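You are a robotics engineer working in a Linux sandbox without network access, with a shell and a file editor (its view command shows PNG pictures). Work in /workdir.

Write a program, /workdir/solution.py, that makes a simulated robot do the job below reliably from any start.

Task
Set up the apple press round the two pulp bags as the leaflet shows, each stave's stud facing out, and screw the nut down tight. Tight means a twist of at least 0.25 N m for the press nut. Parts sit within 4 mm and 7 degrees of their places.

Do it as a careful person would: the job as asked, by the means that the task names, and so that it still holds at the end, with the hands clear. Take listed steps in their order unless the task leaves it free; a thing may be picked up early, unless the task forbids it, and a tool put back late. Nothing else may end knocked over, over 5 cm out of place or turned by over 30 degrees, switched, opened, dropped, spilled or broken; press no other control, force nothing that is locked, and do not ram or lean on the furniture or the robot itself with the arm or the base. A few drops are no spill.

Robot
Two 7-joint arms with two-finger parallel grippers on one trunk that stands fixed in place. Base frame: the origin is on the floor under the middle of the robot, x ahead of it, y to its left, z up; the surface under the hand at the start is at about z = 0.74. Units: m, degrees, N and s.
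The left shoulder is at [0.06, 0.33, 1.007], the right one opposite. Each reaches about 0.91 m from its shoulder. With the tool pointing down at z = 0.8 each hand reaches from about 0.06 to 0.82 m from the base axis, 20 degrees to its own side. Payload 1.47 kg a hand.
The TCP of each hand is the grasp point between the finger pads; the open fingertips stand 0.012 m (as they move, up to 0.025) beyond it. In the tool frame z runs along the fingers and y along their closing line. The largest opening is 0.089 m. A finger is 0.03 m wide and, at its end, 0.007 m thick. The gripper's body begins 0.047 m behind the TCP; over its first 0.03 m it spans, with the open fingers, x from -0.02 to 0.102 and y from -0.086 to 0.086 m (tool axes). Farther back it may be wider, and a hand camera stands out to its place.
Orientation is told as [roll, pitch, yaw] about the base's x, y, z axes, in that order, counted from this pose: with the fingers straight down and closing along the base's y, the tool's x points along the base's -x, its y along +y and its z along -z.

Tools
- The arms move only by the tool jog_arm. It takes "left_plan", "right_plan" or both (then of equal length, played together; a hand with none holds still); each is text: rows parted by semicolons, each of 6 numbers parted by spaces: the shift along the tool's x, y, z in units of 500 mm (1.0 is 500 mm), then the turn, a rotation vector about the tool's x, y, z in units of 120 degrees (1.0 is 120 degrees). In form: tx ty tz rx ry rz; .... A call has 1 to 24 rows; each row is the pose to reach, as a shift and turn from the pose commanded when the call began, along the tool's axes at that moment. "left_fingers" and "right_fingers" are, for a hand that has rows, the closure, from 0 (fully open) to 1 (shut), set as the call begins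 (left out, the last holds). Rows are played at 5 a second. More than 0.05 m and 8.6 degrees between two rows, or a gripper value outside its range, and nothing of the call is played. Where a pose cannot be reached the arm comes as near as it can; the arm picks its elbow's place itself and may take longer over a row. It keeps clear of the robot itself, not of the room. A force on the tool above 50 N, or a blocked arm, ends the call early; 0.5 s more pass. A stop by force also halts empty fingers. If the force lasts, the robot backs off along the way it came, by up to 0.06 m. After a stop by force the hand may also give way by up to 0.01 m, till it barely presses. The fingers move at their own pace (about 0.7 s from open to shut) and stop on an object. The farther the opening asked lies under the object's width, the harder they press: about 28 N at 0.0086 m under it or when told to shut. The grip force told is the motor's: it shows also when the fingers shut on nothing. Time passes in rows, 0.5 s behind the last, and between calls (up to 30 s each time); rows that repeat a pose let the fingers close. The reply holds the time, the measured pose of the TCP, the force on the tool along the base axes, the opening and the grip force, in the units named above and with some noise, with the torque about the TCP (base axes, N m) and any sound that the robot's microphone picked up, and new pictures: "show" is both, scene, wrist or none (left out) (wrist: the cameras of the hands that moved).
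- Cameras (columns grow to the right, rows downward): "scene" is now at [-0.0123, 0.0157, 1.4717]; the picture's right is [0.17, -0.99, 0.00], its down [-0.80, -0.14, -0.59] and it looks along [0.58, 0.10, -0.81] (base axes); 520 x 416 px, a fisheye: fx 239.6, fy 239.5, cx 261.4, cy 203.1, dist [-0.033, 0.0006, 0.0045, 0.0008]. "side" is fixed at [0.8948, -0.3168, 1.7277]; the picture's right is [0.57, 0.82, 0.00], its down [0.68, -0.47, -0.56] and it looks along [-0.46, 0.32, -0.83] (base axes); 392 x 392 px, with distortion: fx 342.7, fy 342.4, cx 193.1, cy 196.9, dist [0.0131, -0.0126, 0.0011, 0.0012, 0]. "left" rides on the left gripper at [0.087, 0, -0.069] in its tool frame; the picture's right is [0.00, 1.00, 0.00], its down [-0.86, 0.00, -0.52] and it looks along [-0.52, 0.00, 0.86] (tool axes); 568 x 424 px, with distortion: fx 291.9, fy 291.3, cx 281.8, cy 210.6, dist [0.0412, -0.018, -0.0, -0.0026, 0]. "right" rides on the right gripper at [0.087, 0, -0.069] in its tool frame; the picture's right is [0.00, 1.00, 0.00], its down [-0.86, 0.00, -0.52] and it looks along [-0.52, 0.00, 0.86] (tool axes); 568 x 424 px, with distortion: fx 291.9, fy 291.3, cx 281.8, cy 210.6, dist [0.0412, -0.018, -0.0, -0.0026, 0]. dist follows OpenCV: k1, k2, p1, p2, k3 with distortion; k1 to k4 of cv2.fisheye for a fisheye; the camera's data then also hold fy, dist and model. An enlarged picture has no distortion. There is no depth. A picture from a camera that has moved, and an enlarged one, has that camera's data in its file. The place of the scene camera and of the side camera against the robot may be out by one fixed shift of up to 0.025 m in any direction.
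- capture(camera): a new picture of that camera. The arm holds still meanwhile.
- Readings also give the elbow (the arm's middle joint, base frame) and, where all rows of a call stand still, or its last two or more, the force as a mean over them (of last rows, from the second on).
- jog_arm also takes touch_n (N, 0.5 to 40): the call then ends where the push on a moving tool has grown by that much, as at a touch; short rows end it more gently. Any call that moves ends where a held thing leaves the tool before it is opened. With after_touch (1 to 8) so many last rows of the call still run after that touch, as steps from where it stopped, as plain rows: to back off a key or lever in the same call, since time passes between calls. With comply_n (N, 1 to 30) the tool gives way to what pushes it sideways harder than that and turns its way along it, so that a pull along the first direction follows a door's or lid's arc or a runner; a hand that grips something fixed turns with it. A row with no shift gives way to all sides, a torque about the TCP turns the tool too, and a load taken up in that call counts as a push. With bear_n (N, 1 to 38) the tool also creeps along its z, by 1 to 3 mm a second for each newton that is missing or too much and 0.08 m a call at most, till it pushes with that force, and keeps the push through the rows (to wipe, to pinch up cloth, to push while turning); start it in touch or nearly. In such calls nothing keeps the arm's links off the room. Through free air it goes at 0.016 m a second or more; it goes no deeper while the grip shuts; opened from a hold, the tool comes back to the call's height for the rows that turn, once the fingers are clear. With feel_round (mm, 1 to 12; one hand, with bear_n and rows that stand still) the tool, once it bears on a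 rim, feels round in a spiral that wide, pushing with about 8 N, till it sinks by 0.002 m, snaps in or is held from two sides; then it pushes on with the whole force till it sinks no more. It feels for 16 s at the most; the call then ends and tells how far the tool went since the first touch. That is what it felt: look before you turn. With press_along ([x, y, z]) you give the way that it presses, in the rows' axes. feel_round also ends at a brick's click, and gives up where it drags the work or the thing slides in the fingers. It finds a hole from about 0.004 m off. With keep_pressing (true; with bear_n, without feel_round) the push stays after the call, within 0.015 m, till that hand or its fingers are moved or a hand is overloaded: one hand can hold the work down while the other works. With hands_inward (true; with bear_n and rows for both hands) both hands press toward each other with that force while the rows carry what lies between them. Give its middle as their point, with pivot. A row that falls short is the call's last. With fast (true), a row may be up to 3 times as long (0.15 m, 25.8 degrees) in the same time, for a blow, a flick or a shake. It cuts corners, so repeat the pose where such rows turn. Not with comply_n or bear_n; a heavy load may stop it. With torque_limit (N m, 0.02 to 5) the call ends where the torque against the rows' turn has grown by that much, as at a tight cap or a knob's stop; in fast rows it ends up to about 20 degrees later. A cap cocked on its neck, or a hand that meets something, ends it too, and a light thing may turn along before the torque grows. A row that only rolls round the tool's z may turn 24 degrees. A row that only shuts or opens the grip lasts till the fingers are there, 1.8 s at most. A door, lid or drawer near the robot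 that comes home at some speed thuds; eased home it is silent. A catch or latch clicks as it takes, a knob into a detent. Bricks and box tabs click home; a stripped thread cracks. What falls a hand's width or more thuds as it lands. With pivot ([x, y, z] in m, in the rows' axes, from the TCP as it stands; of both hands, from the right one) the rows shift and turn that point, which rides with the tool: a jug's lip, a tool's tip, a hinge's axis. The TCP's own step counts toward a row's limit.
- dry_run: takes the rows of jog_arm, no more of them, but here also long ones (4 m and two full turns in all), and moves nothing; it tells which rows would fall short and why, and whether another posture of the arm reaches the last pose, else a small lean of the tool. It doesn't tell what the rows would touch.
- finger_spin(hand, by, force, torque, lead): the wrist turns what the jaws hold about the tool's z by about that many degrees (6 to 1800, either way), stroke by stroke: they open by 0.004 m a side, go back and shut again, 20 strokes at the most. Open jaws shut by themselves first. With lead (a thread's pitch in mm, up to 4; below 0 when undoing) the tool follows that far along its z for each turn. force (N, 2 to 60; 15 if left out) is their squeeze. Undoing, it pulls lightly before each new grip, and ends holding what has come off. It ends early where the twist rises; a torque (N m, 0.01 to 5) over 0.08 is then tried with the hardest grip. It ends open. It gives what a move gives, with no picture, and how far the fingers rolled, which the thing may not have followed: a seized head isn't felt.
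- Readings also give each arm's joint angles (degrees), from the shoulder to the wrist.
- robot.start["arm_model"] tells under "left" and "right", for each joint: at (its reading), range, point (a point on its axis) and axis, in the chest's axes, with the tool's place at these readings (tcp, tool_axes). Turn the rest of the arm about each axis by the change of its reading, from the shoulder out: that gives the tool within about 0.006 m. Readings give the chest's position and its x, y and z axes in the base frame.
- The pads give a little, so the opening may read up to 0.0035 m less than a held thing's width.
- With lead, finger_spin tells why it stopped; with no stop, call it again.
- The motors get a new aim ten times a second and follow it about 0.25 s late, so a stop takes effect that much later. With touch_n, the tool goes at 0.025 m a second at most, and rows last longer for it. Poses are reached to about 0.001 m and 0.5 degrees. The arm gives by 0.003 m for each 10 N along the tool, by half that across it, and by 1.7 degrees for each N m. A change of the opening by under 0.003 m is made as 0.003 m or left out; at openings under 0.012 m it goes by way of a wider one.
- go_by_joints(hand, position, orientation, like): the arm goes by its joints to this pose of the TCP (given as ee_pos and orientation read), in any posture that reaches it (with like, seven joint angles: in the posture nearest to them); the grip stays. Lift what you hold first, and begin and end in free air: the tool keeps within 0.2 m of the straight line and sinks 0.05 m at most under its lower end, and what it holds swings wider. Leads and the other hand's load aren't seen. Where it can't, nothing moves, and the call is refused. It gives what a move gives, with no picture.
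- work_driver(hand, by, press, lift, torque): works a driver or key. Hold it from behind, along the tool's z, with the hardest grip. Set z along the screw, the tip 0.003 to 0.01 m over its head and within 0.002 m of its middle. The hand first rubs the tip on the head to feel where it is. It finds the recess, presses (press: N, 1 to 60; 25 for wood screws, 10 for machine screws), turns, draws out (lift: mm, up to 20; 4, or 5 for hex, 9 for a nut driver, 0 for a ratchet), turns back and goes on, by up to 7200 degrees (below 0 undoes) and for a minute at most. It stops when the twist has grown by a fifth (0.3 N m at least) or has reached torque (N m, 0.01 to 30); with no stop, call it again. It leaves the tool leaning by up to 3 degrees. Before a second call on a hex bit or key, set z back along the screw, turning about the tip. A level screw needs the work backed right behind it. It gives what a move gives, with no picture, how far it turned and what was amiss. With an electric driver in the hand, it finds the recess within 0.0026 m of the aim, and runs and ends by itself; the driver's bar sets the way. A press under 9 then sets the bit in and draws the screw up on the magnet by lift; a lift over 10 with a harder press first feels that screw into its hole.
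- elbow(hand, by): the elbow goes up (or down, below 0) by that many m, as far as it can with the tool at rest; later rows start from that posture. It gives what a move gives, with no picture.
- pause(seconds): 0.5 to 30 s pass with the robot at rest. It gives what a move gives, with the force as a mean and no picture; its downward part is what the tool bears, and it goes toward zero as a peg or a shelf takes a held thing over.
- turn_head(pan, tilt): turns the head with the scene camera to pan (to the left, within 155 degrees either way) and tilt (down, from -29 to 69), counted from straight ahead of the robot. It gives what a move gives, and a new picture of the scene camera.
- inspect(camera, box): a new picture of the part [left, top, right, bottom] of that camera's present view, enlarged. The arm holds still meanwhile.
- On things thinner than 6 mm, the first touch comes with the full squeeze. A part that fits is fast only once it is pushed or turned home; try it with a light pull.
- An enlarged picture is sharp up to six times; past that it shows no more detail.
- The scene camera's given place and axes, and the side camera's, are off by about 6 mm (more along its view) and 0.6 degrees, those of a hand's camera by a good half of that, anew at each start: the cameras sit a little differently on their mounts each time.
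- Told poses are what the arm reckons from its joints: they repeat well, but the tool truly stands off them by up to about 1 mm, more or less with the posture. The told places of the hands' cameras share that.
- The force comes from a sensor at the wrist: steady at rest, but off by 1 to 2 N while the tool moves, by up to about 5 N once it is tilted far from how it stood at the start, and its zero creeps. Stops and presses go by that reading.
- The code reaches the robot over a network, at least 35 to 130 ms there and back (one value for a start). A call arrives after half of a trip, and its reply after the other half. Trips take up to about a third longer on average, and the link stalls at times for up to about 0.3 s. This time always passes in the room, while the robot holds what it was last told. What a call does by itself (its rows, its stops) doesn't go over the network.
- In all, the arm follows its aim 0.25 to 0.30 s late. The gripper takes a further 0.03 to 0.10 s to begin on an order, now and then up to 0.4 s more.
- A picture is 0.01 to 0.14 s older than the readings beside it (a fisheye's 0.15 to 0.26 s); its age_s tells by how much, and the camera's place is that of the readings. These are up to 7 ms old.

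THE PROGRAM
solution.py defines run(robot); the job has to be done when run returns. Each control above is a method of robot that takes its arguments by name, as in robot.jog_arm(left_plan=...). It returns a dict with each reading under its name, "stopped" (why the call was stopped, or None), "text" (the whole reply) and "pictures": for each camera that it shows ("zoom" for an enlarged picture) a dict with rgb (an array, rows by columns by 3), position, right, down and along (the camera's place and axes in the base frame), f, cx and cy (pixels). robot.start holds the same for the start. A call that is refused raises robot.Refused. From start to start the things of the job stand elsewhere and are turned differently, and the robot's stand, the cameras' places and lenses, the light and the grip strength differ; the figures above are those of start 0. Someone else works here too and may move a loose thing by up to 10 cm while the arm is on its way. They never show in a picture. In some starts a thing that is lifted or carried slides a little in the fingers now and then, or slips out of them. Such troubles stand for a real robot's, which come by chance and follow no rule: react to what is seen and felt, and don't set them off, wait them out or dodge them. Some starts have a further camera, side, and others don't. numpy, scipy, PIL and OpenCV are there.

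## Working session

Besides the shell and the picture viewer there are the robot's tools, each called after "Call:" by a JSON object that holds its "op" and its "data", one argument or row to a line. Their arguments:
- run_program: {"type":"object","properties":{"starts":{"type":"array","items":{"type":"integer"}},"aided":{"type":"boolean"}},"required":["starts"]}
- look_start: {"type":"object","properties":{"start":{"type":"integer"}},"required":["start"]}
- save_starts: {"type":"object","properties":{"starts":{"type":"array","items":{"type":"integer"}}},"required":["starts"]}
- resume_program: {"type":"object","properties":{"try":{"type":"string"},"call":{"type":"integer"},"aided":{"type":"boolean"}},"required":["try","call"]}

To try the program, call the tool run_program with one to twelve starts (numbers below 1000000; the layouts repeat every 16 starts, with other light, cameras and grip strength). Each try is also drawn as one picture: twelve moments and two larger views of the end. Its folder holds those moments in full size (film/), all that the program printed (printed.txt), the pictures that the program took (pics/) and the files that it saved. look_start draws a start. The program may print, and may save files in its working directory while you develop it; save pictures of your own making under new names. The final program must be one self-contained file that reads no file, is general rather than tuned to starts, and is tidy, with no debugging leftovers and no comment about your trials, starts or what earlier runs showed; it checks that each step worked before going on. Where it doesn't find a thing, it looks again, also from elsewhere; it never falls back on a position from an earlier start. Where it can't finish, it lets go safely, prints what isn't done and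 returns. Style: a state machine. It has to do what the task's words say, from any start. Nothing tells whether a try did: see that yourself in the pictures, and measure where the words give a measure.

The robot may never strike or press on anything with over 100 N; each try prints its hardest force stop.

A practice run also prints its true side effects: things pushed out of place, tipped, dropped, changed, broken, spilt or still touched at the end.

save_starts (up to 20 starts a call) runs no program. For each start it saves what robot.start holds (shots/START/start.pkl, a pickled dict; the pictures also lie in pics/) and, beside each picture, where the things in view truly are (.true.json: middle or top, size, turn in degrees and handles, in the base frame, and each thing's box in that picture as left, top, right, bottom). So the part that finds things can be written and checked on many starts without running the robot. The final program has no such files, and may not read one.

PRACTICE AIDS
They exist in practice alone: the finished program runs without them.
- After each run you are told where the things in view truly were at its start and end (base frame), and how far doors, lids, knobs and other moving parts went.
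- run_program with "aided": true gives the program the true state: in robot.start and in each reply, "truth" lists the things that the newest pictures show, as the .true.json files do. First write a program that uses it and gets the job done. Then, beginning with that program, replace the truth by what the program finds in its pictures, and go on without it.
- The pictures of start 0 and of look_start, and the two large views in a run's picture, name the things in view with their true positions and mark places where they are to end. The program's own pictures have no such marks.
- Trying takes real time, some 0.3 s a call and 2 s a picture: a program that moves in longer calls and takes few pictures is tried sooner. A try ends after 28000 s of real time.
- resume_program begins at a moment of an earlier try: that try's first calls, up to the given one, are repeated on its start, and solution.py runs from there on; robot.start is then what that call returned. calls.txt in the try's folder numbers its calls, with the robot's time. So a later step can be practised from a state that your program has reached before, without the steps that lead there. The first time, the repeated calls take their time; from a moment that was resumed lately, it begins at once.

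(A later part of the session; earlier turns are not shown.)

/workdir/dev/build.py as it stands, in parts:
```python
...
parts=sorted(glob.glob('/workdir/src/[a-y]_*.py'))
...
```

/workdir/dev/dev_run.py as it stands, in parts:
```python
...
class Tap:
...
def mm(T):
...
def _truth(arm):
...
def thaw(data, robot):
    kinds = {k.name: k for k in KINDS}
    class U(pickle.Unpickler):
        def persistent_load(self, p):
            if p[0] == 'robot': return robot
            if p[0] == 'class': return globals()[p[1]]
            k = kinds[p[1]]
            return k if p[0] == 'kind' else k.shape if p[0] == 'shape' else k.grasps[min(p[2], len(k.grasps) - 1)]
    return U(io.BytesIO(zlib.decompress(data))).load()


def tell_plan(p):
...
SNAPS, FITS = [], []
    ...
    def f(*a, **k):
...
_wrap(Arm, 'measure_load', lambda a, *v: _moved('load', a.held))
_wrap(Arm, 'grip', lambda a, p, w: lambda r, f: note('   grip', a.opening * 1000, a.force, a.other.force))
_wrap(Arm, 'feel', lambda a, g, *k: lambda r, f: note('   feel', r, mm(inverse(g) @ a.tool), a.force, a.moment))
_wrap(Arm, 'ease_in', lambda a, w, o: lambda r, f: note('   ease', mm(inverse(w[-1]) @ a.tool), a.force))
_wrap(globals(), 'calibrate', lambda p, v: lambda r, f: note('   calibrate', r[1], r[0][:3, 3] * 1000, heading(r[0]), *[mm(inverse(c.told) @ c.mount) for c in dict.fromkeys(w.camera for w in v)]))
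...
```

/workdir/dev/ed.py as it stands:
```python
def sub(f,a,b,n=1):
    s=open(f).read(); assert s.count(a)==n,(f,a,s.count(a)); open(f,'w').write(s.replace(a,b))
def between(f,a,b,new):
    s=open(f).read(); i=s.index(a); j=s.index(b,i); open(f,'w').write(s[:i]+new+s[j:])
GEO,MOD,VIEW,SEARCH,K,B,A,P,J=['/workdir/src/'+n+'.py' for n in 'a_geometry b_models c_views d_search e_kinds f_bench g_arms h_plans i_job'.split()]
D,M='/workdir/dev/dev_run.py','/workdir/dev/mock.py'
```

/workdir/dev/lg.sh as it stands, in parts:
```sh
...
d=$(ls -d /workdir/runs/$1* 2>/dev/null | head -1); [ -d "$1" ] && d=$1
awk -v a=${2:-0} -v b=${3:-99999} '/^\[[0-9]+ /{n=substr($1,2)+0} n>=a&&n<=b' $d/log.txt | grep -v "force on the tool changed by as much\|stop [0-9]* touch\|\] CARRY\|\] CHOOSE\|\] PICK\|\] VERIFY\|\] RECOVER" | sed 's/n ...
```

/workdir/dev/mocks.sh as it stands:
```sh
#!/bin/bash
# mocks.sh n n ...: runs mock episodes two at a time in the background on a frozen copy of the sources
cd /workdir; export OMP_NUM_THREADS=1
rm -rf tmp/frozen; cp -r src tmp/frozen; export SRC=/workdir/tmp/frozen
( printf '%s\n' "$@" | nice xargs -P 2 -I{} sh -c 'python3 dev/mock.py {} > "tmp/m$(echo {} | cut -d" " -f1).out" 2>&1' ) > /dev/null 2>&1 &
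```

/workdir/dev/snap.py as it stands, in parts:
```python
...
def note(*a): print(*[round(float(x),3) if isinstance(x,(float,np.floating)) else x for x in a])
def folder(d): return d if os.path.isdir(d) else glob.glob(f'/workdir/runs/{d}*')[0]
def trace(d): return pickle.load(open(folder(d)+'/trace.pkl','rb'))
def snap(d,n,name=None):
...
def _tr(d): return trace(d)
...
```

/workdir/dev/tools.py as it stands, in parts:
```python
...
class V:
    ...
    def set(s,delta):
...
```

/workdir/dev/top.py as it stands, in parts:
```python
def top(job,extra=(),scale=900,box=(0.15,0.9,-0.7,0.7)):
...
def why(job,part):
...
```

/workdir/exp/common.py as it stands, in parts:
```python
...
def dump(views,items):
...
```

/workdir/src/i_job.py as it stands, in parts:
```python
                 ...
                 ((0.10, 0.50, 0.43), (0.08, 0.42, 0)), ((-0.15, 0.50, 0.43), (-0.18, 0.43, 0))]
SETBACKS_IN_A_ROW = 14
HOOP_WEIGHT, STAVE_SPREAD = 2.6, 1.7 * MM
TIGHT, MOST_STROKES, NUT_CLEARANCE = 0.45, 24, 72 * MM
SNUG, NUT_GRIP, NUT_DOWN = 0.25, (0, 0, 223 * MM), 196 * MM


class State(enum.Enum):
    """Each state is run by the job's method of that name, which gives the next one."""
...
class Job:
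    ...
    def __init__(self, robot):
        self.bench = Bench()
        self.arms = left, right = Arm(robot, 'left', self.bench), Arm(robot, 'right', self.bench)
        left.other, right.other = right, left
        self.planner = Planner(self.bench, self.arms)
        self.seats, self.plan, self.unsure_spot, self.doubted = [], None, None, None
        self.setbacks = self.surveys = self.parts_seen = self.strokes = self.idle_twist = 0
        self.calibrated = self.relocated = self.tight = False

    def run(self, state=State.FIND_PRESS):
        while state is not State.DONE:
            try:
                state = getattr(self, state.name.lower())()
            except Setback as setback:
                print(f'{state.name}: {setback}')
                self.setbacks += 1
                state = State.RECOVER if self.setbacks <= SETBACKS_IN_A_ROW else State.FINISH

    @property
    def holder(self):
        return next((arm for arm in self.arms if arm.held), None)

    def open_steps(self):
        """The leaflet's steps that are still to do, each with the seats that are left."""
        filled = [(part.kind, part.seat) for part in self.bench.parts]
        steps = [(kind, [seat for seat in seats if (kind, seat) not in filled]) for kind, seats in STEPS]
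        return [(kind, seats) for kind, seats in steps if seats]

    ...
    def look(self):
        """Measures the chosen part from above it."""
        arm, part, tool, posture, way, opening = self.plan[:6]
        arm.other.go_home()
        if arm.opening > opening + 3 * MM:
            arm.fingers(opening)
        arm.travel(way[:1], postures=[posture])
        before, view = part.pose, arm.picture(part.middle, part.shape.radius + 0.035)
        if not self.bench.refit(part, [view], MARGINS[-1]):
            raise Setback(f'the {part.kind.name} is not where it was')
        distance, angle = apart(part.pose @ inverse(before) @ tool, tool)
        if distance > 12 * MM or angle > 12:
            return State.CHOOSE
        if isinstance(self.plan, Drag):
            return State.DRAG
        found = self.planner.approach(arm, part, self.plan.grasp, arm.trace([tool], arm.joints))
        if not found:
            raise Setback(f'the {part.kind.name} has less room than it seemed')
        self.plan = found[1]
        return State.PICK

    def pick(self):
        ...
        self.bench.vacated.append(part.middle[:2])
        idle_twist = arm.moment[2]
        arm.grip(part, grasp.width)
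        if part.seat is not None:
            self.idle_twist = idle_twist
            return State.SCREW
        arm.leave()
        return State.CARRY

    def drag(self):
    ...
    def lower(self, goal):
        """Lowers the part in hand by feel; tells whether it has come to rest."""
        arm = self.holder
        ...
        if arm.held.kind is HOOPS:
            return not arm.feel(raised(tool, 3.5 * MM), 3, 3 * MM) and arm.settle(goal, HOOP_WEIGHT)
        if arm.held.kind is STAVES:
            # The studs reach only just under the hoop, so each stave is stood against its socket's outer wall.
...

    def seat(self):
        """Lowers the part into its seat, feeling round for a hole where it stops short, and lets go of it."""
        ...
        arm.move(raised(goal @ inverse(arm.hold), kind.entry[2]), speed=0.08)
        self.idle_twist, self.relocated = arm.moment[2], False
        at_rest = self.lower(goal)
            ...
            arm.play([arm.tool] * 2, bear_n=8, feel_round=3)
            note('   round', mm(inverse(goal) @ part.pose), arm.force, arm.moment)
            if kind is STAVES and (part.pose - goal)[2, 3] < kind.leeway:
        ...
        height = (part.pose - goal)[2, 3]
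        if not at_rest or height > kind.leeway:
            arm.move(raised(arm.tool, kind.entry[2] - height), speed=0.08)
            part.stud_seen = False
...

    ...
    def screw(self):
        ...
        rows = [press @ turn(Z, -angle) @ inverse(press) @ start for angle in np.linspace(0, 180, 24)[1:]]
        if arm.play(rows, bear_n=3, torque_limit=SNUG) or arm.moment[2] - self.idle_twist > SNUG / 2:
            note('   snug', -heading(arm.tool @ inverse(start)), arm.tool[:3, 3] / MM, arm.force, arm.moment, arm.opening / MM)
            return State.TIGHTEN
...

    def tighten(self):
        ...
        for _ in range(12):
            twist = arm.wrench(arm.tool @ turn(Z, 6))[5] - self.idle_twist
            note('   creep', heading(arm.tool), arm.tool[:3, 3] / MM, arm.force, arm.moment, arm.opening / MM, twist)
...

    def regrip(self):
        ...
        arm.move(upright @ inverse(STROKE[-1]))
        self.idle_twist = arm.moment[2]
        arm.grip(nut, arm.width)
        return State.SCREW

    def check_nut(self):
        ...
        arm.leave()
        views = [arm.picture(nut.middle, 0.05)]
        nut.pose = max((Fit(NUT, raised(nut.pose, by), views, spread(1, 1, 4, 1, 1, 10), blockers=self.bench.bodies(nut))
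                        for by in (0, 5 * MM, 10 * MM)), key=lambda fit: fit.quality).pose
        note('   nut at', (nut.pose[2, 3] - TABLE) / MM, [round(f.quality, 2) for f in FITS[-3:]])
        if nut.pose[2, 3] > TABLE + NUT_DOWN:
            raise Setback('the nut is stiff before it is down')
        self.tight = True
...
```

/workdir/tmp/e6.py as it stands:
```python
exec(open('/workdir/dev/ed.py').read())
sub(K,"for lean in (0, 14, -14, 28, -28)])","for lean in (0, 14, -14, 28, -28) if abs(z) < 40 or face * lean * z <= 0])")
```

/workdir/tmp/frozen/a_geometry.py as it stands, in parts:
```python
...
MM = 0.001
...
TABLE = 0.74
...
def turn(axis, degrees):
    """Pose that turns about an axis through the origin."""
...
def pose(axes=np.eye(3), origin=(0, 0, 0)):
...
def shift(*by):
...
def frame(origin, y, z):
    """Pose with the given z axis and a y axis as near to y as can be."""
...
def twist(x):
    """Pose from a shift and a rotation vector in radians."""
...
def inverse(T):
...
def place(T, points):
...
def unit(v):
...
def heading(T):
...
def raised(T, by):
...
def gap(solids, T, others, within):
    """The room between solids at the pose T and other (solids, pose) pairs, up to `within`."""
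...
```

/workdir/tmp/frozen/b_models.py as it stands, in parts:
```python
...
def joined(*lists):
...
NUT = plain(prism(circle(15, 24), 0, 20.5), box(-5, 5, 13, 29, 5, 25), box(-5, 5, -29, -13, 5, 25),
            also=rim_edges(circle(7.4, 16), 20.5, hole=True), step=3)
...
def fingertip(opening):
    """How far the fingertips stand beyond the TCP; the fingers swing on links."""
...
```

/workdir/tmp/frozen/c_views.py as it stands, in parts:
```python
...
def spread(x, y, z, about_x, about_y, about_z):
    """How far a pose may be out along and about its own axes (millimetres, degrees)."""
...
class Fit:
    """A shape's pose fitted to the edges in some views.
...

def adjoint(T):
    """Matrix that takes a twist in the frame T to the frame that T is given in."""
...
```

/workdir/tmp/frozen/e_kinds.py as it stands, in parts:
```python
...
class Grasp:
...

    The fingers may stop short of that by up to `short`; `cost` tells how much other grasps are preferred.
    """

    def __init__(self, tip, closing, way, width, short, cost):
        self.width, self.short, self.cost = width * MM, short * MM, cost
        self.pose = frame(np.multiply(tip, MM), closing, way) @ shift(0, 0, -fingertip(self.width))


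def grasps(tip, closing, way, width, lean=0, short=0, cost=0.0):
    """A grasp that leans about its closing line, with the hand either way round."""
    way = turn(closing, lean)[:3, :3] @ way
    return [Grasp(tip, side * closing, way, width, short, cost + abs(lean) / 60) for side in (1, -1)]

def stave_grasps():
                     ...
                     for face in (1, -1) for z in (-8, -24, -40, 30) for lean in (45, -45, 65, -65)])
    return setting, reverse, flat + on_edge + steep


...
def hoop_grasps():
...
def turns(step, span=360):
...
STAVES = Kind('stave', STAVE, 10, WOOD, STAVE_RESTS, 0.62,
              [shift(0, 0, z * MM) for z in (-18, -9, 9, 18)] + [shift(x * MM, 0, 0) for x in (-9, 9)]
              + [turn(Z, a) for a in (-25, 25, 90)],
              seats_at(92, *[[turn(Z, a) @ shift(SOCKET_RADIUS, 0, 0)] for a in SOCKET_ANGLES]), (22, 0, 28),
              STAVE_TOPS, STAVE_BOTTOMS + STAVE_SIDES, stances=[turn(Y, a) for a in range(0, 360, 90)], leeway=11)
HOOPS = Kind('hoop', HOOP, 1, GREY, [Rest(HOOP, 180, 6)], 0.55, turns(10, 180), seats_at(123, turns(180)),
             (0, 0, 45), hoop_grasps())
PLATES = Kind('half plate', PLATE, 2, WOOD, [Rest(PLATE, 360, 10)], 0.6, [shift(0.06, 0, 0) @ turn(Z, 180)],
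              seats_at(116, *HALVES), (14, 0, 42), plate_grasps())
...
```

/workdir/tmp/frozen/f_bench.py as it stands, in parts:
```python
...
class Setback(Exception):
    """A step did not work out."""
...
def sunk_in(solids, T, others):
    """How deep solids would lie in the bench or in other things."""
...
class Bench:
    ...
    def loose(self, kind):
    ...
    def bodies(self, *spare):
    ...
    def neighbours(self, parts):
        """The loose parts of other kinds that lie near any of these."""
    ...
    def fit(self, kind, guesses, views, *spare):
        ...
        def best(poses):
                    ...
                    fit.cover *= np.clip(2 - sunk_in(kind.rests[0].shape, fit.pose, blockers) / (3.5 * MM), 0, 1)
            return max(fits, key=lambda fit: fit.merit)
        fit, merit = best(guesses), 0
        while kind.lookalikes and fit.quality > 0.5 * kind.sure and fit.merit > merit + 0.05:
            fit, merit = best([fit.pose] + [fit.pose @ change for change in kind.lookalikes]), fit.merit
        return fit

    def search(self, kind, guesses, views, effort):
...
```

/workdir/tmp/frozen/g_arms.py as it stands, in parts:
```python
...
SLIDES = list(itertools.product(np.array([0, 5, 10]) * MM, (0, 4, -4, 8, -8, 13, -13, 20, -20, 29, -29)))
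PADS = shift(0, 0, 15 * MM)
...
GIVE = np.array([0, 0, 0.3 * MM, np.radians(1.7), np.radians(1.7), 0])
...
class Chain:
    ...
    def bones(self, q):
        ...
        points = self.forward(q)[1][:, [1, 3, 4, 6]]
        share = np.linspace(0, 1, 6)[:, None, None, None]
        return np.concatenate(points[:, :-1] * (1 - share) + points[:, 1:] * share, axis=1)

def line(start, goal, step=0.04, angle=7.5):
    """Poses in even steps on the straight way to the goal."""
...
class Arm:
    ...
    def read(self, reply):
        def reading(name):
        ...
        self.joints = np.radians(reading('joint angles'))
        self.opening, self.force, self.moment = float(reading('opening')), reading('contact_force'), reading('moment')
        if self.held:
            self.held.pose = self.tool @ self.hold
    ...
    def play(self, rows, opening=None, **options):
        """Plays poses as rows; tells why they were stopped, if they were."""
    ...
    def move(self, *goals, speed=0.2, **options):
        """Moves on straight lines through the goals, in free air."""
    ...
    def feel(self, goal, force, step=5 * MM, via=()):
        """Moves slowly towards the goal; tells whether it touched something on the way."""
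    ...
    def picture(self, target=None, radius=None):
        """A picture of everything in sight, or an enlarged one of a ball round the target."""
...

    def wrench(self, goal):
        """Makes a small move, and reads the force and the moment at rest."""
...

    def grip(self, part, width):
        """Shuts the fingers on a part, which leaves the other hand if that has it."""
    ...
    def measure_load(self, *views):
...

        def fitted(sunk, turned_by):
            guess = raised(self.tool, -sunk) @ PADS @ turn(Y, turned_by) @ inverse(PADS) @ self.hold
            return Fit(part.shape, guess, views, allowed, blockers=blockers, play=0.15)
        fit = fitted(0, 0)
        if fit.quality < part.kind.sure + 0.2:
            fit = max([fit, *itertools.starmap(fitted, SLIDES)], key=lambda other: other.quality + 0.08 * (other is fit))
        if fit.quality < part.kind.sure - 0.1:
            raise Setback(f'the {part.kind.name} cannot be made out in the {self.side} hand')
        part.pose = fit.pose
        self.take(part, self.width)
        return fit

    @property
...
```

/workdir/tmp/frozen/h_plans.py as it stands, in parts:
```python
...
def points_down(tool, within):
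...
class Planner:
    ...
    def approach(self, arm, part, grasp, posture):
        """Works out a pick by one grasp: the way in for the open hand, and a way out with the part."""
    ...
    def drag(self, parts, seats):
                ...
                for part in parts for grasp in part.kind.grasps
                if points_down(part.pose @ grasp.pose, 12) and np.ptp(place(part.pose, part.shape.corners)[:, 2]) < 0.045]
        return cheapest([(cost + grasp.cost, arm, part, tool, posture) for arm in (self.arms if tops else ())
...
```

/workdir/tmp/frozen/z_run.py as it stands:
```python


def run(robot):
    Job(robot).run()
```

```bash
cd /workdir; for r in 214 208 211; do echo == $r; grep -n "LINE_UP.*hoop" -A22 runs/033_start$r/log.txt | grep -v "force on the tool" | sed 's/np.float64//g; s/  */ /g; s/\[ /[/g' | cut -c1-170 | head -24; done; python3 dev/calls.py 033_start214 0 0 | head -3; cat dev/calls.py
```

```text
== 214
287:[389 t=797 cpu=134] LINE_UP Placing l hoop at [435 -136 869] tip [535 190 889] z [-0. 0.01 -1. ] opening 0.028 seat 0
288- load hoop q 0.763 c 0.0 n 91.0 [-0.2 0. -0.7 0.7 -0.1 -0.1]
289- press press base q 0.843 c 0.0 n 289.0 [-0.2 0.3 0.1 -0. 0. 0.2]
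290- press press base q 0.868 c 0.0 n 253.0 [0.4 0.7 -0. -0. -0. 0.1]
291- load hoop q 0.893 c 0.0 n 359.0 [-0.2 0.8 0.7 -0.6 0.3 0. ]
292-[395 t=806 cpu=135] SEAT 
293- feel False [-0.2 -0.1 -0.9 -0.1 -0.5 -0.4] [-0.1 -0.1 0.9] [0.03 0.04 0.01]
294- settle [0.04 0.1 2.8 ] [-0.5 0.1 -1.3 0.28 0.04 -0.02] [535. 99. 872.] 2 0011000000 r 65.39
295- settle [0.01 0.74 2.03] [-0.3 0. -1.3 0.25 0.04 -0.03] [535. 100. 872.] 2 0111000000 r 65.39
296- settle [0.57 0.32 0.89] [-0.9 0.1 -1. 0.28 0.01 -0.05] [535. 100. 872.] 2 0111000000 r 65.39
297- settle [0.28 1.32 -0.14] [-0.1 0. -1.2 0.31 -0.01 -0.03] [535. 101. 873.] 3 0121000000 r 65.56
298- settle [0.52 1.42 -1.48] [-0.6 0.1 0.3 0.33 0.09 -0.06] [535. 101. 873.] 3 0120000000 r 65.53
299- settle [0.28 1.83 -2.41] [-0.9 0. -0.5 0.34 -0.04 -0.05] [535. 101. 873.] 3 0120001100 r 65.31
300- settle [0.27 1.95 -3.24] [-0.6 0.2 -0.4 0.34 0.03 -0.06] [535. 101. 872.] 2 0020000100 r 65.31
301- SETBACK the left arm fell short
302-[413 t=835 cpu=135] RECOVER 
303-[415 t=838 cpu=135] CARRY 
304:[415 t=838 cpu=135] LINE_UP Placing l hoop at [530 100 930] tip [534 9 889] z [-0. -0. -1.] opening 0.028 seat 0
305- load hoop q 0.783 c 0.0 n 90.0 [0. -1.9 0.6 -2.5 -0.1 0.1]
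306- press press base q 0.755 c 0.0 n 290.0 [0.6 -0.1 0.1 0. -0. -0. ]
307- press press base q 0.842 c 0.0 n 244.0 [-0. 1. -0. -0. -0. 0.]
308- load hoop q 0.855 c 0.0 n 375.0 [0.1 1. 3.1 -1.9 -0.3 -0. ]
309-[423 t=854 cpu=136] SEAT 
310- feel False [0.2 -0.3 0.8 -0.1 -0.1 -0.1] [0. 0. -1.6] [-0.2 0.02 0.01]
== 208
266:[357 t=697 cpu=92] LINE_UP Placing l hoop at [396 -187 867] tip [484 141 889] z [-0. -0. -1.] opening 0.028 seat 0
267- load hoop q 0.915 c 0.0 n 152.0 [0.2 0.2 -0.4 0.6 -0.3 -0.2]
268- press press base q 0.771 c 0.0 n 111.0 [0.2 -0.1 -0. 0. 0. 0.1]
269- press press base q 0.885 c 0.0 n 256.0 [1. -0.5 0. -0. -0. 0.1]
270- load hoop q 0.928 c 0.0 n 284.0 [0.5 -0. 0.4 0.1 0.4 -0. ]
271-[363 t=705 cpu=93] SEAT 
272- feel False [-0.2 0.1 0.3 0.1 -0.1 0.1] [0.1 0.7 -3.1] [0.13 0.01 -0.01]
273- settle [-0.26 -0. 1.97] [0. 0.2 -2.6 0.2 0. 0. ] [484. 50. 872.] 0 0000000000 r 65.36
274- settle [-0.16 0.1 1.17] [-0.2 -0.1 -2.8 0.25 -0.03 0. ] [484. 50. 871.] 0 0000000000 r 65.36
275- settle [-0.26 0.55 0.63] [-0.3 0.2 -2.3 0.14 -0.03 0.01] [484. 50. 870.] 0 0000000000 r 65.36
276- settle [-0.31 0.45 0.43] [-0.1 0.3 -0.2 -0.05 0.05 0. ] [484. 50. 870.] 0 0000000000 r 65.36
277- settle [-0.26 0.55 0.43] [0.1 0.4 -0. -0.05 0.06 0.02] [484. 50. 870.] 0 0000000000 r 65.36
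278- settle [-0.26 0.55 0.43] [0.2 0.4 -0.1 -0.06 0.07 0.01] [484. 50. 870.] 0 0000000000 r 65.36
279- settle [-0.15 -0.28 0.7 ] [-0.3 1.3 0.4 0.02 -0.17 0.02] [485. 49. 870.] 0 0000000000 r 65.20
280- settle [-0. 0.01 0.39] [0.2 0.5 -0. 0.04 -0.1 0. ] [485. 49. 870.] 0 0000000000 r 65.28
281- settle [0.1 0.01 0.39] [-0.3 0.7 -0.1 0.01 -0.12 0. ] [485. 49. 870.] 0 0000000000 r 65.28
282- settle [-0.11 0.01 0.39] [-0.3 0.4 0.1 -0.03 0.17 -0.01] [485. 49. 870.] 0 0000000000 r 65.36
283- settle [-0.15 0.12 0.61] [-0.1 0.9 -0.6 0.08 -0.01 0. ] [485. 50. 870.] 0 0000000000 r 65.36
284- settle [-0.16 0.31 0.39] [-0.1 0.5 -0. 0.03 0.01 0. ] [485. 50. 870.] 0 0000000000 r 65.36
285-[381 t=735 cpu=93] VERIFY 
286- seated hoop True q 0.841 c 0.0 n 101.0 [-0.2 0.1 -0.4 -0.5 0.2 0.2]
287-[382 t=735 cpu=93] CHOOSE 
288-[382 t=735 cpu=93] LOOK Pick r half plate at [607 -177 761] tip [19 0 49] z [-0. -0. -1.] opening 0.077 way 2
== 211
316:[447 t=877 cpu=156] LINE_UP Placing r hoop at [362 -420 868] tip [486 -8 890] z [0. 0. -1.] opening 0.028 seat 0
317- load hoop q 0.776 c 0.0 n 78.0 [-0.1 0.7 -0.4 0.7 -0.1 -0.3]
318- press press base q 0.806 c 0.0 n 268.0 [-1. -1.1 -0. 0. 0. -0. ]
319- press press base q 0.833 c 0.0 n 230.0 [0.3 1.3 -0.1 0. 0. -0.2]
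320- load hoop q 0.852 c 0.0 n 270.0 [-0.1 -0.7 -0.3 -0.1 0.2 0.3]
321-[454 t=888 cpu=157] SEAT 
322- feel False [-0.1 -0.3 -0. -0.2 0.2 0.3] [0. 0.2 -2.8] [0.21 0. 0.02]
323- settle [0.44 0.22 1.9 ] [-0.1 -0.2 -2.7 0.26 -0.02 0. ] [485. -99. 872.] 0 0000000000 r 65.29
324- settle [0.14 0.32 1.3 ] [-0.2 0.1 -2.6 0.22 -0.03 0. ] [485. -99. 871.] 0 0000000000 r 65.29
325- settle [0.04 0.43 0.12] [-0.3 -0.3 -0.7 0.14 0.12 -0.02] [485. -99. 870.] 0 0000000000 r 65.29
326- settle [-0.31 0.53 -0.08] [-0.2 -0.1 -0.4 0.07 0.04 0. ] [485. -99. 870.] 0 0000000000 r 65.39
327- settle [-0.26 0.57 -0.14] [-0.2 -0.2 0. 0.07 -0.03 0.01] [485. -99. 870.] 0 0000100000 r 65.39
328- settle [-0.26 0.57 -0.14] [0. 0. 0. 0.05 -0.01 0.01] [485. -99. 870.] 0 0000100000 r 65.39
329-[465 t=907 cpu=158] VERIFY 
330- seated hoop True q 0.845 c 0.0 n 171.0 [0. 0.8 -0.5 0. 0. -0.3]
331-[466 t=907 cpu=158] CHOOSE 
332-[466 t=907 cpu=158] LOOK Pick r half plate at [446 -603 762] tip [19 0 49] z [-0. 0.01 -1. ] opening 0.077 way 2
333- refit half plate True q 0.841 c 0.868 n 190.0 [-0.4 -0.6 -1.3 -0. 0.3 -0.2]
334-[472 t=918 cpu=159] PICK 
335- ease [0.4 0.2 -0.1 -0. -0.3 0. ] [-0.1 0. -0.2]
336- grip 68.0 [-0.1 0.2 -0.3] [-0.9 1.4 -1.8]
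337-[476 t=926 cpu=159] CARRY 
338-[476 t=926 cpu=159] LINE_UP Placing r half plate at [445 -603 880] tip [485 -81 905] z [0. -0. -1.] opening 0.078 seat 0
"""calls.py RUN a b: readings of calls"""
import sys,glob,pickle,numpy as np
np.set_printoptions(precision=2,suppress=True,linewidth=200)
R=pickle.load(open(glob.glob(f'/workdir/runs/{sys.argv[1]}*')[0]+'/trace.pkl','rb'))['replies']; t=0
for n in range(int(sys.argv[2]),int(sys.argv[3])+1):
    if n not in R: continue
    name,kw,r,p=R[n]; side=kw.get('hand') or kw.get('camera') or ('left' if 'left_plan' in kw else 'right')
    if name in('inspect','capture'): print(n,name,side); continue
    rows=len(kw.get(side+'_plan','').split(';'))
    print(n,name[:5],side[0],'t',r['t'],'rows',rows,{k:(round(v,2) if isinstance(v,float) else v) for k,v in kw.items() if k[-4:]!='plan' and k not in('hand','position','orientation','like')} or '',(np.array(r[side+'_ee_pos'])*1000).round(1),np.array(r[side+'_orientation']),'F',np.array(r[side+'_contact_force']),'M',np.array(r[side+'_moment']),'w',r[side+'_opening'],(r['stopped'] or '')[:int(sys.argv[4]) if len(sys.argv)>4 else 60])
    if 'text' in sys.argv: print(r['text'])
```

```bash
cd /workdir; cp -r src tmp/src_c12; cat > tmp/e1.py <<'EOF'
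exec(open('/workdir/dev/ed.py').read())
# --- links
sub(A,"""        share = np.linspace(0, 1, 6)[:, None, None, None]
""","""        share = np.arange(0, 1, 0.2)[:, None, None, None]
""")
# --- wrench as a reading
sub(A,"""        self.opening, self.force, self.moment = float(reading('opening')), reading('contact_force'), reading('moment')
""","""        self.opening, self.wrench = float(reading('opening')), np.append(reading('contact_force'), reading('moment'))
""")
between(A,"    def wrench(self, goal):","    def grip(self, part, width):",'''    def nudge(self, goal):
        """Makes a small move, and gives the force and the moment at rest."""
        self.play([goal] * 4)
        return self.wrench

    def settle(self, seat, weight):
        """Lowers the load in small steps on to the very middle of its seat, and lets it turn till that bears it."""
        unloaded = self.nudge(self.tool) + weight * np.append(Z, np.cross(seat[:3, 3] - self.tool[:3, 3], Z))
        height, touched = 8 * MM, False
        if self.feel(raised(seat, height + MM) @ inverse(self.hold), 3, 3 * MM):
            return False
        goal = raised(seat, height) @ inverse(self.hold)
        for step in range(36):
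            load, off = self.nudge(goal) - unloaded, (self.held.pose - seat)[:3, 3]
            note('    settle', off / MM, load, _truth(self))
            touched = touched or load[2] > -0.8 * weight
            if off[2] < -3 * MM:
                break
            if abs(load[2]) < 0.3 * weight and np.linalg.norm(load[3:5]) < 0.025 * weight:
                return True
            if touched:
                goal = self.tool @ twist(((GIVE * load).reshape(2, 3) @ self.tool[:3, :3]).ravel())
            else:
                height -= MM * (height > 3.5 * MM or np.linalg.norm(off[:2]) < 0.5 * MM or step > 14)
                goal = raised(seat, height) @ inverse(self.hold)
        return False

    def wipe(self, hanging, middle, by):
        """Wipes what the load rests on away from the middle; the moment tells where that is."""
        force, moment = (self.nudge(raised(self.tool, -MM)) - hanging).reshape(2, 3)
        spot = self.tool[:3, 3] + np.cross(Z, moment) / max(force[2], 1)
        note('    wipe', force, moment, (spot - middle) / MM)
        self.play(line(self.tool, shift(by * unit((spot - middle) * [1, 1, 0])) @ self.tool, 2 * MM))

''')
sub(A,"""        def fitted(sunk, turned_by):
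            guess = raised(self.tool, -sunk) @ PADS @ turn(Y, turned_by) @ inverse(PADS) @ self.hold
            return Fit(part.shape, guess, views, allowed, blockers=blockers, play=0.15)
        fit = fitted(0, 0)
        if fit.quality < part.kind.sure + 0.2:
            fit = max([fit, *itertools.starmap(fitted, SLIDES)], key=lambda other: other.quality + 0.08 * (other is fit))
        if fit.quality < part.kind.sure - 0.1:
""","""        def fitted(sunk, turned_by):
            guess = raised(self.tool, -sunk) @ PADS @ turn(Y, turned_by) @ inverse(PADS) @ self.hold
            return Fit(part.shape, guess, views, allowed, blockers=blockers, play=0.15)
        fit = fitted(0, 0)
        if fit.quality < part.kind.sure + 0.2:
            fit = favouring(fit, itertools.starmap(fitted, SLIDES), 0.08)
        if fit.quality < part.kind.sure + 0.05:
            askew = [fit.pose @ turn(Z, angle) for angle in (0, 12, -12)]
            fit = favouring(fit, [Fit(part.shape, T, views, spread(4, 4, 4, 8, 8, 8), blockers=blockers, play=0.15)
                                  for T in askew], 0.12)
        if fit.quality < part.kind.sure - 0.1:
""")
sub(VIEW,"""def adjoint(T):""",'''def favouring(fit, others, bonus):
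    """The best fit, where the others have to beat the first by a bonus."""
    return max([fit, *others], key=lambda other: other.merit + bonus * (other is fit))


def adjoint(T):''')
sub(B,"""            return max(fits, key=lambda fit: fit.merit)
        fit, merit = best(guesses), 0
        while kind.lookalikes and fit.quality > 0.5 * kind.sure and fit.merit > merit + 0.05:
            fit, merit = best([fit.pose] + [fit.pose @ change for change in kind.lookalikes]), fit.merit
        return fit
""","""            return favouring(fits[0], fits[1:], 0.1 * (len(views) == 1))
        fit, merit = best(guesses), 0
        while kind.lookalikes and fit.quality > 0.5 * kind.sure and fit.merit > merit + 0.05:
            fit, merit = best([fit.pose] + [fit.pose @ change for change in kind.lookalikes]), fit.merit
        if kind is STAVES:
            fit.pose = raised(fit.pose, sunk_in(BOARD, fit.pose, ()))
        return fit
""")
# --- rolled grasps
sub(K,'''    The fingers may stop short of that by up to `short`; `cost` tells how much other grasps are preferred.
    """

    def __init__(self, tip, closing, way, width, short, cost):
        self.width, self.short, self.cost = width * MM, short * MM, cost
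        self.pose = frame(np.multiply(tip, MM), closing, way) @ shift(0, 0, -fingertip(self.width))


def grasps(tip, closing, way, width, lean=0, short=0, cost=0.0):
''','''    The fingers may stop short of that by up to `short`; `cost` tells how much other grasps are preferred.
    As they shut, they turn the part by `roll` about its z axis.
    """

    def __init__(self, tip, closing, way, width, short, cost, roll):
        self.width, self.short, self.cost, self.roll = width * MM, short * MM, cost, turn(Z, roll)
        self.pose = self.roll @ frame(np.multiply(tip, MM), closing, way) @ shift(0, 0, -fingertip(self.width))


def grasps(tip, closing, way, width, lean=0, short=0, cost=0.0, roll=0):
''')
sub(K,"cost + abs(lean) / 60) for side in (1, -1)]","cost + abs(lean) / 60, roll) for side in (1, -1)]")
sub(K,"""    return setting, reverse, flat + on_edge + steep
""","""    askew = joined(*[grasps((face * (4 - abs(lean) / 5), 0, z), Y, face * X, 30, lean, 3, 1 + abs(z + 4) / 25, roll)
                     for face in (1, -1) for z in (-4, 14, -22, 36, -40) for lean in (0, 14, -14) for roll in (14, -14)])
    return setting, reverse, flat + on_edge + steep + askew
""")
sub(P,"if points_down(part.pose @ grasp.pose, 12) and np.ptp","if points_down(part.pose @ grasp.pose, 18) and np.ptp")
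sub(J,"""        idle_twist = arm.moment[2]
        arm.grip(part, grasp.width)
        if part.seat is not None:
            self.idle_twist = idle_twist
            return State.SCREW
""","""        part.pose, self.idle = part.pose @ grasp.roll, arm.wrench
        arm.grip(part, grasp.width)
        if part.seat is not None:
            return State.SCREW
""")
sub(J,"""        found = self.planner.approach(arm, part, self.plan.grasp, arm.trace([tool], arm.joints))
        if not found:
""","""        posture = arm.trace([tool], arm.joints)
        found = posture is not None and self.planner.approach(arm, part, self.plan.grasp, posture)
        if not found:
""")
sub(J,"""        self.seats, self.plan, self.unsure_spot, self.doubted = [], None, None, None
        self.setbacks = self.surveys = self.parts_seen = self.strokes = self.idle_twist = 0
""","""        self.seats, self.plan, self.unsure_spot, self.doubted, self.idle = [], None, None, None, None
        self.setbacks = self.surveys = self.parts_seen = self.strokes = 0
""")
between(J,"    def run(self, state=State.FIND_PRESS):","    @property\n    def holder",'''    def run(self, state=State.FIND_PRESS):
        visits = collections.Counter()
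        while state is not State.DONE:
            state = state if self.setbacks <= SETBACKS_IN_A_ROW else State.FINISH
            stage = state, self.setbacks, self.strokes, sum(len(seats) for _, seats in self.open_steps())
            visits[stage] += 1
            try:
                if visits[stage] > MOST_VISITS:
                    raise Setback('this leads nowhere')
                state = getattr(self, state.name.lower())()
            except Setback as setback:
                print(f'{state.name}: {setback}')
                state, self.setbacks = State.RECOVER, self.setbacks + 1

''')
sub(J,"SETBACKS_IN_A_ROW = 14","SETBACKS_IN_A_ROW, MOST_VISITS = 18, 10")
sub(J,"""            return not arm.feel(raised(tool, 3.5 * MM), 3, 3 * MM) and arm.settle(goal, HOOP_WEIGHT)
""","""            return arm.settle(goal, HOOP_WEIGHT)
""")
sub(J,"self.idle_twist, self.relocated = arm.moment[2], False","self.idle, self.relocated = arm.wrench, False")
sub(J,"note('   round', mm(inverse(goal) @ part.pose), arm.force, arm.moment)","note('   round', mm(inverse(goal) @ part.pose), arm.wrench)")
sub(J,"""        if not at_rest or height > kind.leeway:
            arm.move(""","""        if kind in WIPES and height > 15 * MM:
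            arm.wipe(self.idle, goal[:3, 3], WIPES[kind])
        if not at_rest or height > kind.leeway:
            arm.move(""")
sub(J,"HOOP_WEIGHT, STAVE_SPREAD = 2.6, 1.7 * MM\n","""HOOP_WEIGHT, STAVE_SPREAD = 2.6, 1.7 * MM
# A part that stops on top of a leaning stave wipes it upright by so much, counted outwards.
WIPES = {HOOPS: -5 * MM, PLATES: 5 * MM}
""")
sub(J,"or arm.moment[2] - self.idle_twist > SNUG / 2:","or (arm.wrench - self.idle)[5] > SNUG / 2:")
sub(J,"arm.force, arm.moment, arm.opening / MM","arm.wrench, arm.opening / MM",3)
sub(J,"twist = arm.wrench(arm.tool @ turn(Z, 6))[5] - self.idle_twist","twist = (arm.nudge(arm.tool @ turn(Z, 6)) - self.idle)[5]")
sub(J,"self.idle_twist = arm.moment[2]\n        arm.grip(nut","self.idle = arm.wrench\n        arm.grip(nut")
sub(J,"""        views = [arm.picture(nut.middle, 0.05)]
        nut.pose = max((Fit(NUT, raised(nut.pose, by), views, spread(1, 1, 4, 1, 1, 10), blockers=self.bench.bodies(nut))
                        for by in (0, 5 * MM, 10 * MM)), key=lambda fit: fit.quality).pose
        note('   nut at', (nut.pose[2, 3] - TABLE) / MM, [round(f.quality, 2) for f in FITS[-3:]])
""","""        views = [arm.picture(nut.middle, 0.05)]
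        fits = [Fit(NUT, raised(nut.pose, by * MM) @ T, views, spread(1, 1, 4, 1, 1, 10), blockers=self.bench.bodies(nut))
                for by in (0, 5, 10) for T in turns(20, 180)]
        nut.pose = favouring(fits[0], fits[1:], 0.05).pose
        note('   nut at', (nut.pose[2, 3] - TABLE) / MM, max(f.quality for f in fits))
""")
sub(K,"(0, 0, 45), hoop_grasps())","(0, 0, 45), hoop_grasps(), leeway=8)")
sub(D,"note('   grip', a.opening * 1000, a.force, a.other.force)","note('   grip', a.opening * 1000, a.wrench[:3], a.other.wrench[:3])")
sub(D,"mm(inverse(g) @ a.tool), a.force, a.moment)","mm(inverse(g) @ a.tool), a.wrench)")
sub(D,"mm(inverse(w[-1]) @ a.tool), a.force)","mm(inverse(w[-1]) @ a.tool), a.wrench[:3])")
sub(D,"""    return U(io.BytesIO(zlib.decompress(data))).load()
""","""    job = U(io.BytesIO(zlib.decompress(data))).load()
    for a in job.arms:
        if 'force' in a.__dict__: a.wrench = np.append(a.force, a.moment); job.idle = np.r_[0, 0, 0, 0, 0, job.idle_twist]
    return job
""")
EOF
python3 tmp/e1.py && grep -n "\.force\|\.moment\|idle_twist" src/*.py; python3 dev/build.py
cat > tmp/t1.py <<'EOF'
exec(open('/workdir/dev/snap.py').read()); exec(open('/workdir/dev/top.py').read())
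for run in ('033_start211','033_start212','033_start210'):
    L=open(folder(run)+'/log.txt').read().splitlines(); ns=[]
    for i,l in enumerate(L):
        if 'can be reached' in l: ns.append(int(L[i-1][1:].split()[0]))
    for n in ns[:4]:
        job=snap(run,n,'choose'); kind,seats=job.open_steps()[0]; parts=job.bench.loose(kind)
        if kind is STAVES:
            for p in parts: p.pose=raised(p.pose,sunk_in(BOARD,p.pose,()))
        t=time.time(); c,pl=job.planner.pick(parts,seats); print(run,n,round(c,2),tell_plan(pl),round(time.time()-t,1),why(job,parts[0]))
        if not pl: c,pl=job.planner.drag(parts,seats); print('   drag',round(c,2),tell_plan(pl))
EOF
python3 tmp/t1.py
```

```text
2480 lines
033_start211 323 3.54 Pick r stave at [598  98 749] tip [-22   6 -10] z [-0.11  0.3  -0.95] opening 0.036 way 3 1.1 {'l:reach': 18, 'l:room': 130, 'l:OK': 20, 'r:reach': 32, 'r:room': 130, 'r:OK': 6}
033_start212 370 2.05 Pick l stave at [427 372 749] tip [-24   0  -4] z [-0.46 -0.09 -0.88] opening 0.039 way 2 0.6 {'l:OK': 48, 'l:room': 120, 'r:reach': 48, 'r:room': 120}
033_start210 519 0.1 Pick r washer at [339 -95 744] tip [ 0  0 26] z [ 0. -0. -1.] opening 0.045 way 2 1.3 {'l:OK': 16, 'l:room': 2, 'r:OK': 15, 'r:in': 1, 'r:room': 2}
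033_start210 561 0.23 Pick r washer at [339 -95 744] tip [ 0  0 26] z [ 0. -0. -1.] opening 0.045 way 2 1.2 {'l:OK': 15, 'l:room': 3, 'r:OK': 14, 'r:room': 3, 'r:in': 1}
033_start210 601 0.24 Pick r washer at [339 -95 743] tip [ 0  0 27] z [ 0. -0. -1.] opening 0.045 way 2 1.3 {'l:OK': 15, 'l:room': 3, 'r:OK': 14, 'r:room': 3, 'r:in': 1}
033_start210 640 0.33 Pick r washer at [339 -95 743] tip [ 0  0 27] z [-0. -0. -1.] opening 0.045 way 2 1.3 {'l:OK': 15, 'l:room': 3, 'r:OK': 14, 'r:room': 3, 'r:in': 1}
```

```bash
cd /workdir; dev/mocks.sh 21 23; sleep 330; tail -n 4 tmp/m21.out tmp/m23.out | cut -c1-200; grep -c settle tmp/mock/21/log.txt; grep "nut at" tmp/mock/2[13]/log.txt
```

```text
==> tmp/m21.out <==
HAND_OVER: the stave has slid in the fingers
The press is set up and the nut is tight.
MOCK 21 t 826 cpu 163 hits 1 bad [] states {'survey': 0, 'drag': 0, 'set_down': 0, 'hand_over': 11, 'recover': 1}

==> tmp/m23.out <==
The press is set up and the nut is tight.
MOCK 23 t 870 cpu 179 hits 0 bad [] states {'survey': 1, 'drag': 1, 'set_down': 0, 'hand_over': 9, 'recover': 0}
11
tmp/mock/21/log.txt:[486 t=741 cpu=161] LOOK Pick l nut at [ 281 -155  752] tip [ 0  0 29] z [ 0. -0. -1.] opening 0.039 way 2
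tmp/mock/21/log.txt:[495 t=756 cpu=161] LINE_UP Placing l nut at [ 281 -155  872] tip [485 101 972] z [ 0.  0. -1.] opening 0.04 seat 0
tmp/mock/21/log.txt:   nut at 202.604 0.805
tmp/mock/23/log.txt:[512 t=788 cpu=176] LOOK Pick r nut at [ 325 -138  752] tip [ 0  0 29] z [-0.  0. -1.] opening 0.039 way 2
tmp/mock/23/log.txt:[520 t=800 cpu=177] LINE_UP Placing r nut at [ 325 -138  872] tip [534 -51 972] z [-0.  0. -1.] opening 0.04 seat 0
tmp/mock/23/log.txt:   nut at 202.833 0.783
```

```bash
cd /workdir; grep -n "MOCK COLL" -B9 -A3 tmp/mock/21/log.txt | cut -c1-170
cat > dev/stress.py <<'EOF'
"""stress.py RUN...: moves the next part about (<=10 cm, or anywhere with 'all') and sees whether a plan is found"""
exec(open('/workdir/dev/snap.py').read()); exec(open('/workdir/dev/top.py').read())
rng=np.random.default_rng(int(os.environ.get('SEED',0))); N=int(os.environ.get('N',12))
for run in sys.argv[1:]:
    done=set()
    for n,name,data in _tr(run)['snaps']:
        if name!='choose': continue
        job=thaw(data,None); steps=job.open_steps()
        if not steps: continue
        kind,seats=steps[0]; key=(kind.name,len(seats),seats[0]>4)
        if key in done or (kind is STAVES and (len(seats)>1 or seats[0]<5)) or len(job.bench.loose(kind))!=1: continue
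        done.add(key); part=job.bench.loose(kind)[0]; T0=part.pose; out=collections.Counter(); t=time.time()
        for k in range(N):
            for _ in range(200):
                by=turn(Z,rng.uniform(0,360))[:3,0]*rng.uniform(.05,.1); m=place(T0,part.shape.middle)
                T=shift(by)@shift(m)@turn(Z,rng.uniform(-40,40))@shift(-m)@T0
                g=gap(part.shape,T,job.bench.bodies(part),.03)
                if .003<g<(.029 if _<150 else 1): break
            else: continue
            part.pose=T; pl=job.planner.pick([part],seats); how='pick' if pl[0]<7 else 'aside' if pl[1] else None
            how=how or ('drag' if job.planner.drag([part],seats)[1] else 'neigh' if job.planner.pick(job.bench.neighbours([part]),[])[1] else 'NONE')
            out[how]+=1
            if how=='NONE':
                near=min((p for p in job.bench.parts if p is not part),key=lambda p:gap(*part.body,[p.body],.1))
                print('  NONE',run,n,kind.name,(part.middle*1000).round(),round(heading(T)),'gap',round(g*1000),near.kind.name,why(job,part),flush=True)
                pickle.dump((run,n,T),open(f'/workdir/tmp/stress/{run}_{n}_{k}.pkl','wb'))
        print(run,kind.name,dict(out),round(time.time()-t),flush=True)
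EOF
mkdir -p tmp/stress; rm -rf tmp/frozen2; cp -r src tmp/frozen2; (SRC=/workdir/tmp/frozen2 OMP_NUM_THREADS=1 nice -n 19 python3 dev/stress.py 033_start208 033_start211 033_start212 033_start214 033_start215 > tmp/stress.out 2>&1 &) ; python3 dev/build.py
```

```text
245-[340 t=522 cpu=141] VERIFY 
246-   seated stave True q 0.706 c 0.0 n 108.0 [ 0.  -0.   0.   0.4 -0.  -0.2]
247-[341 t=522 cpu=141] CHOOSE 
248-[341 t=522 cpu=144] LOOK Pick l stave at [570 228 746] tip [-20   0   2] z [-0.06 -0.15 -0.99] opening 0.039 way 2
249-   stud False flip 0 [nan nan 0.2 0.2]
250-   refit stave True q 0.865 c 0.996 n 102.0 [-0.3 -0.1  0.1 -0.  -0.1 -1.5]
251-[345 t=529 cpu=144] PICK 
252-   ease [ 0. -0.  0.  0.  0.  0.] [0. 0. 0.]
253-   grip 30.0 [0. 0. 0.] [0. 0. 0.]
254:   MOCK COLLISION jog -0.002
255-[350 t=539 cpu=144] CARRY 
256-[350 t=539 cpu=145] HAND_OVER HandOver l stave at [573 235 866] tip [403 291 960] z [-0.84  0.11 -0.53]
257-   load stave  q 0.891 c 0.0 n 102.0 [ 0.1 -0.1 -1.7  0.  -1.7  0.2]
2480 lines
```

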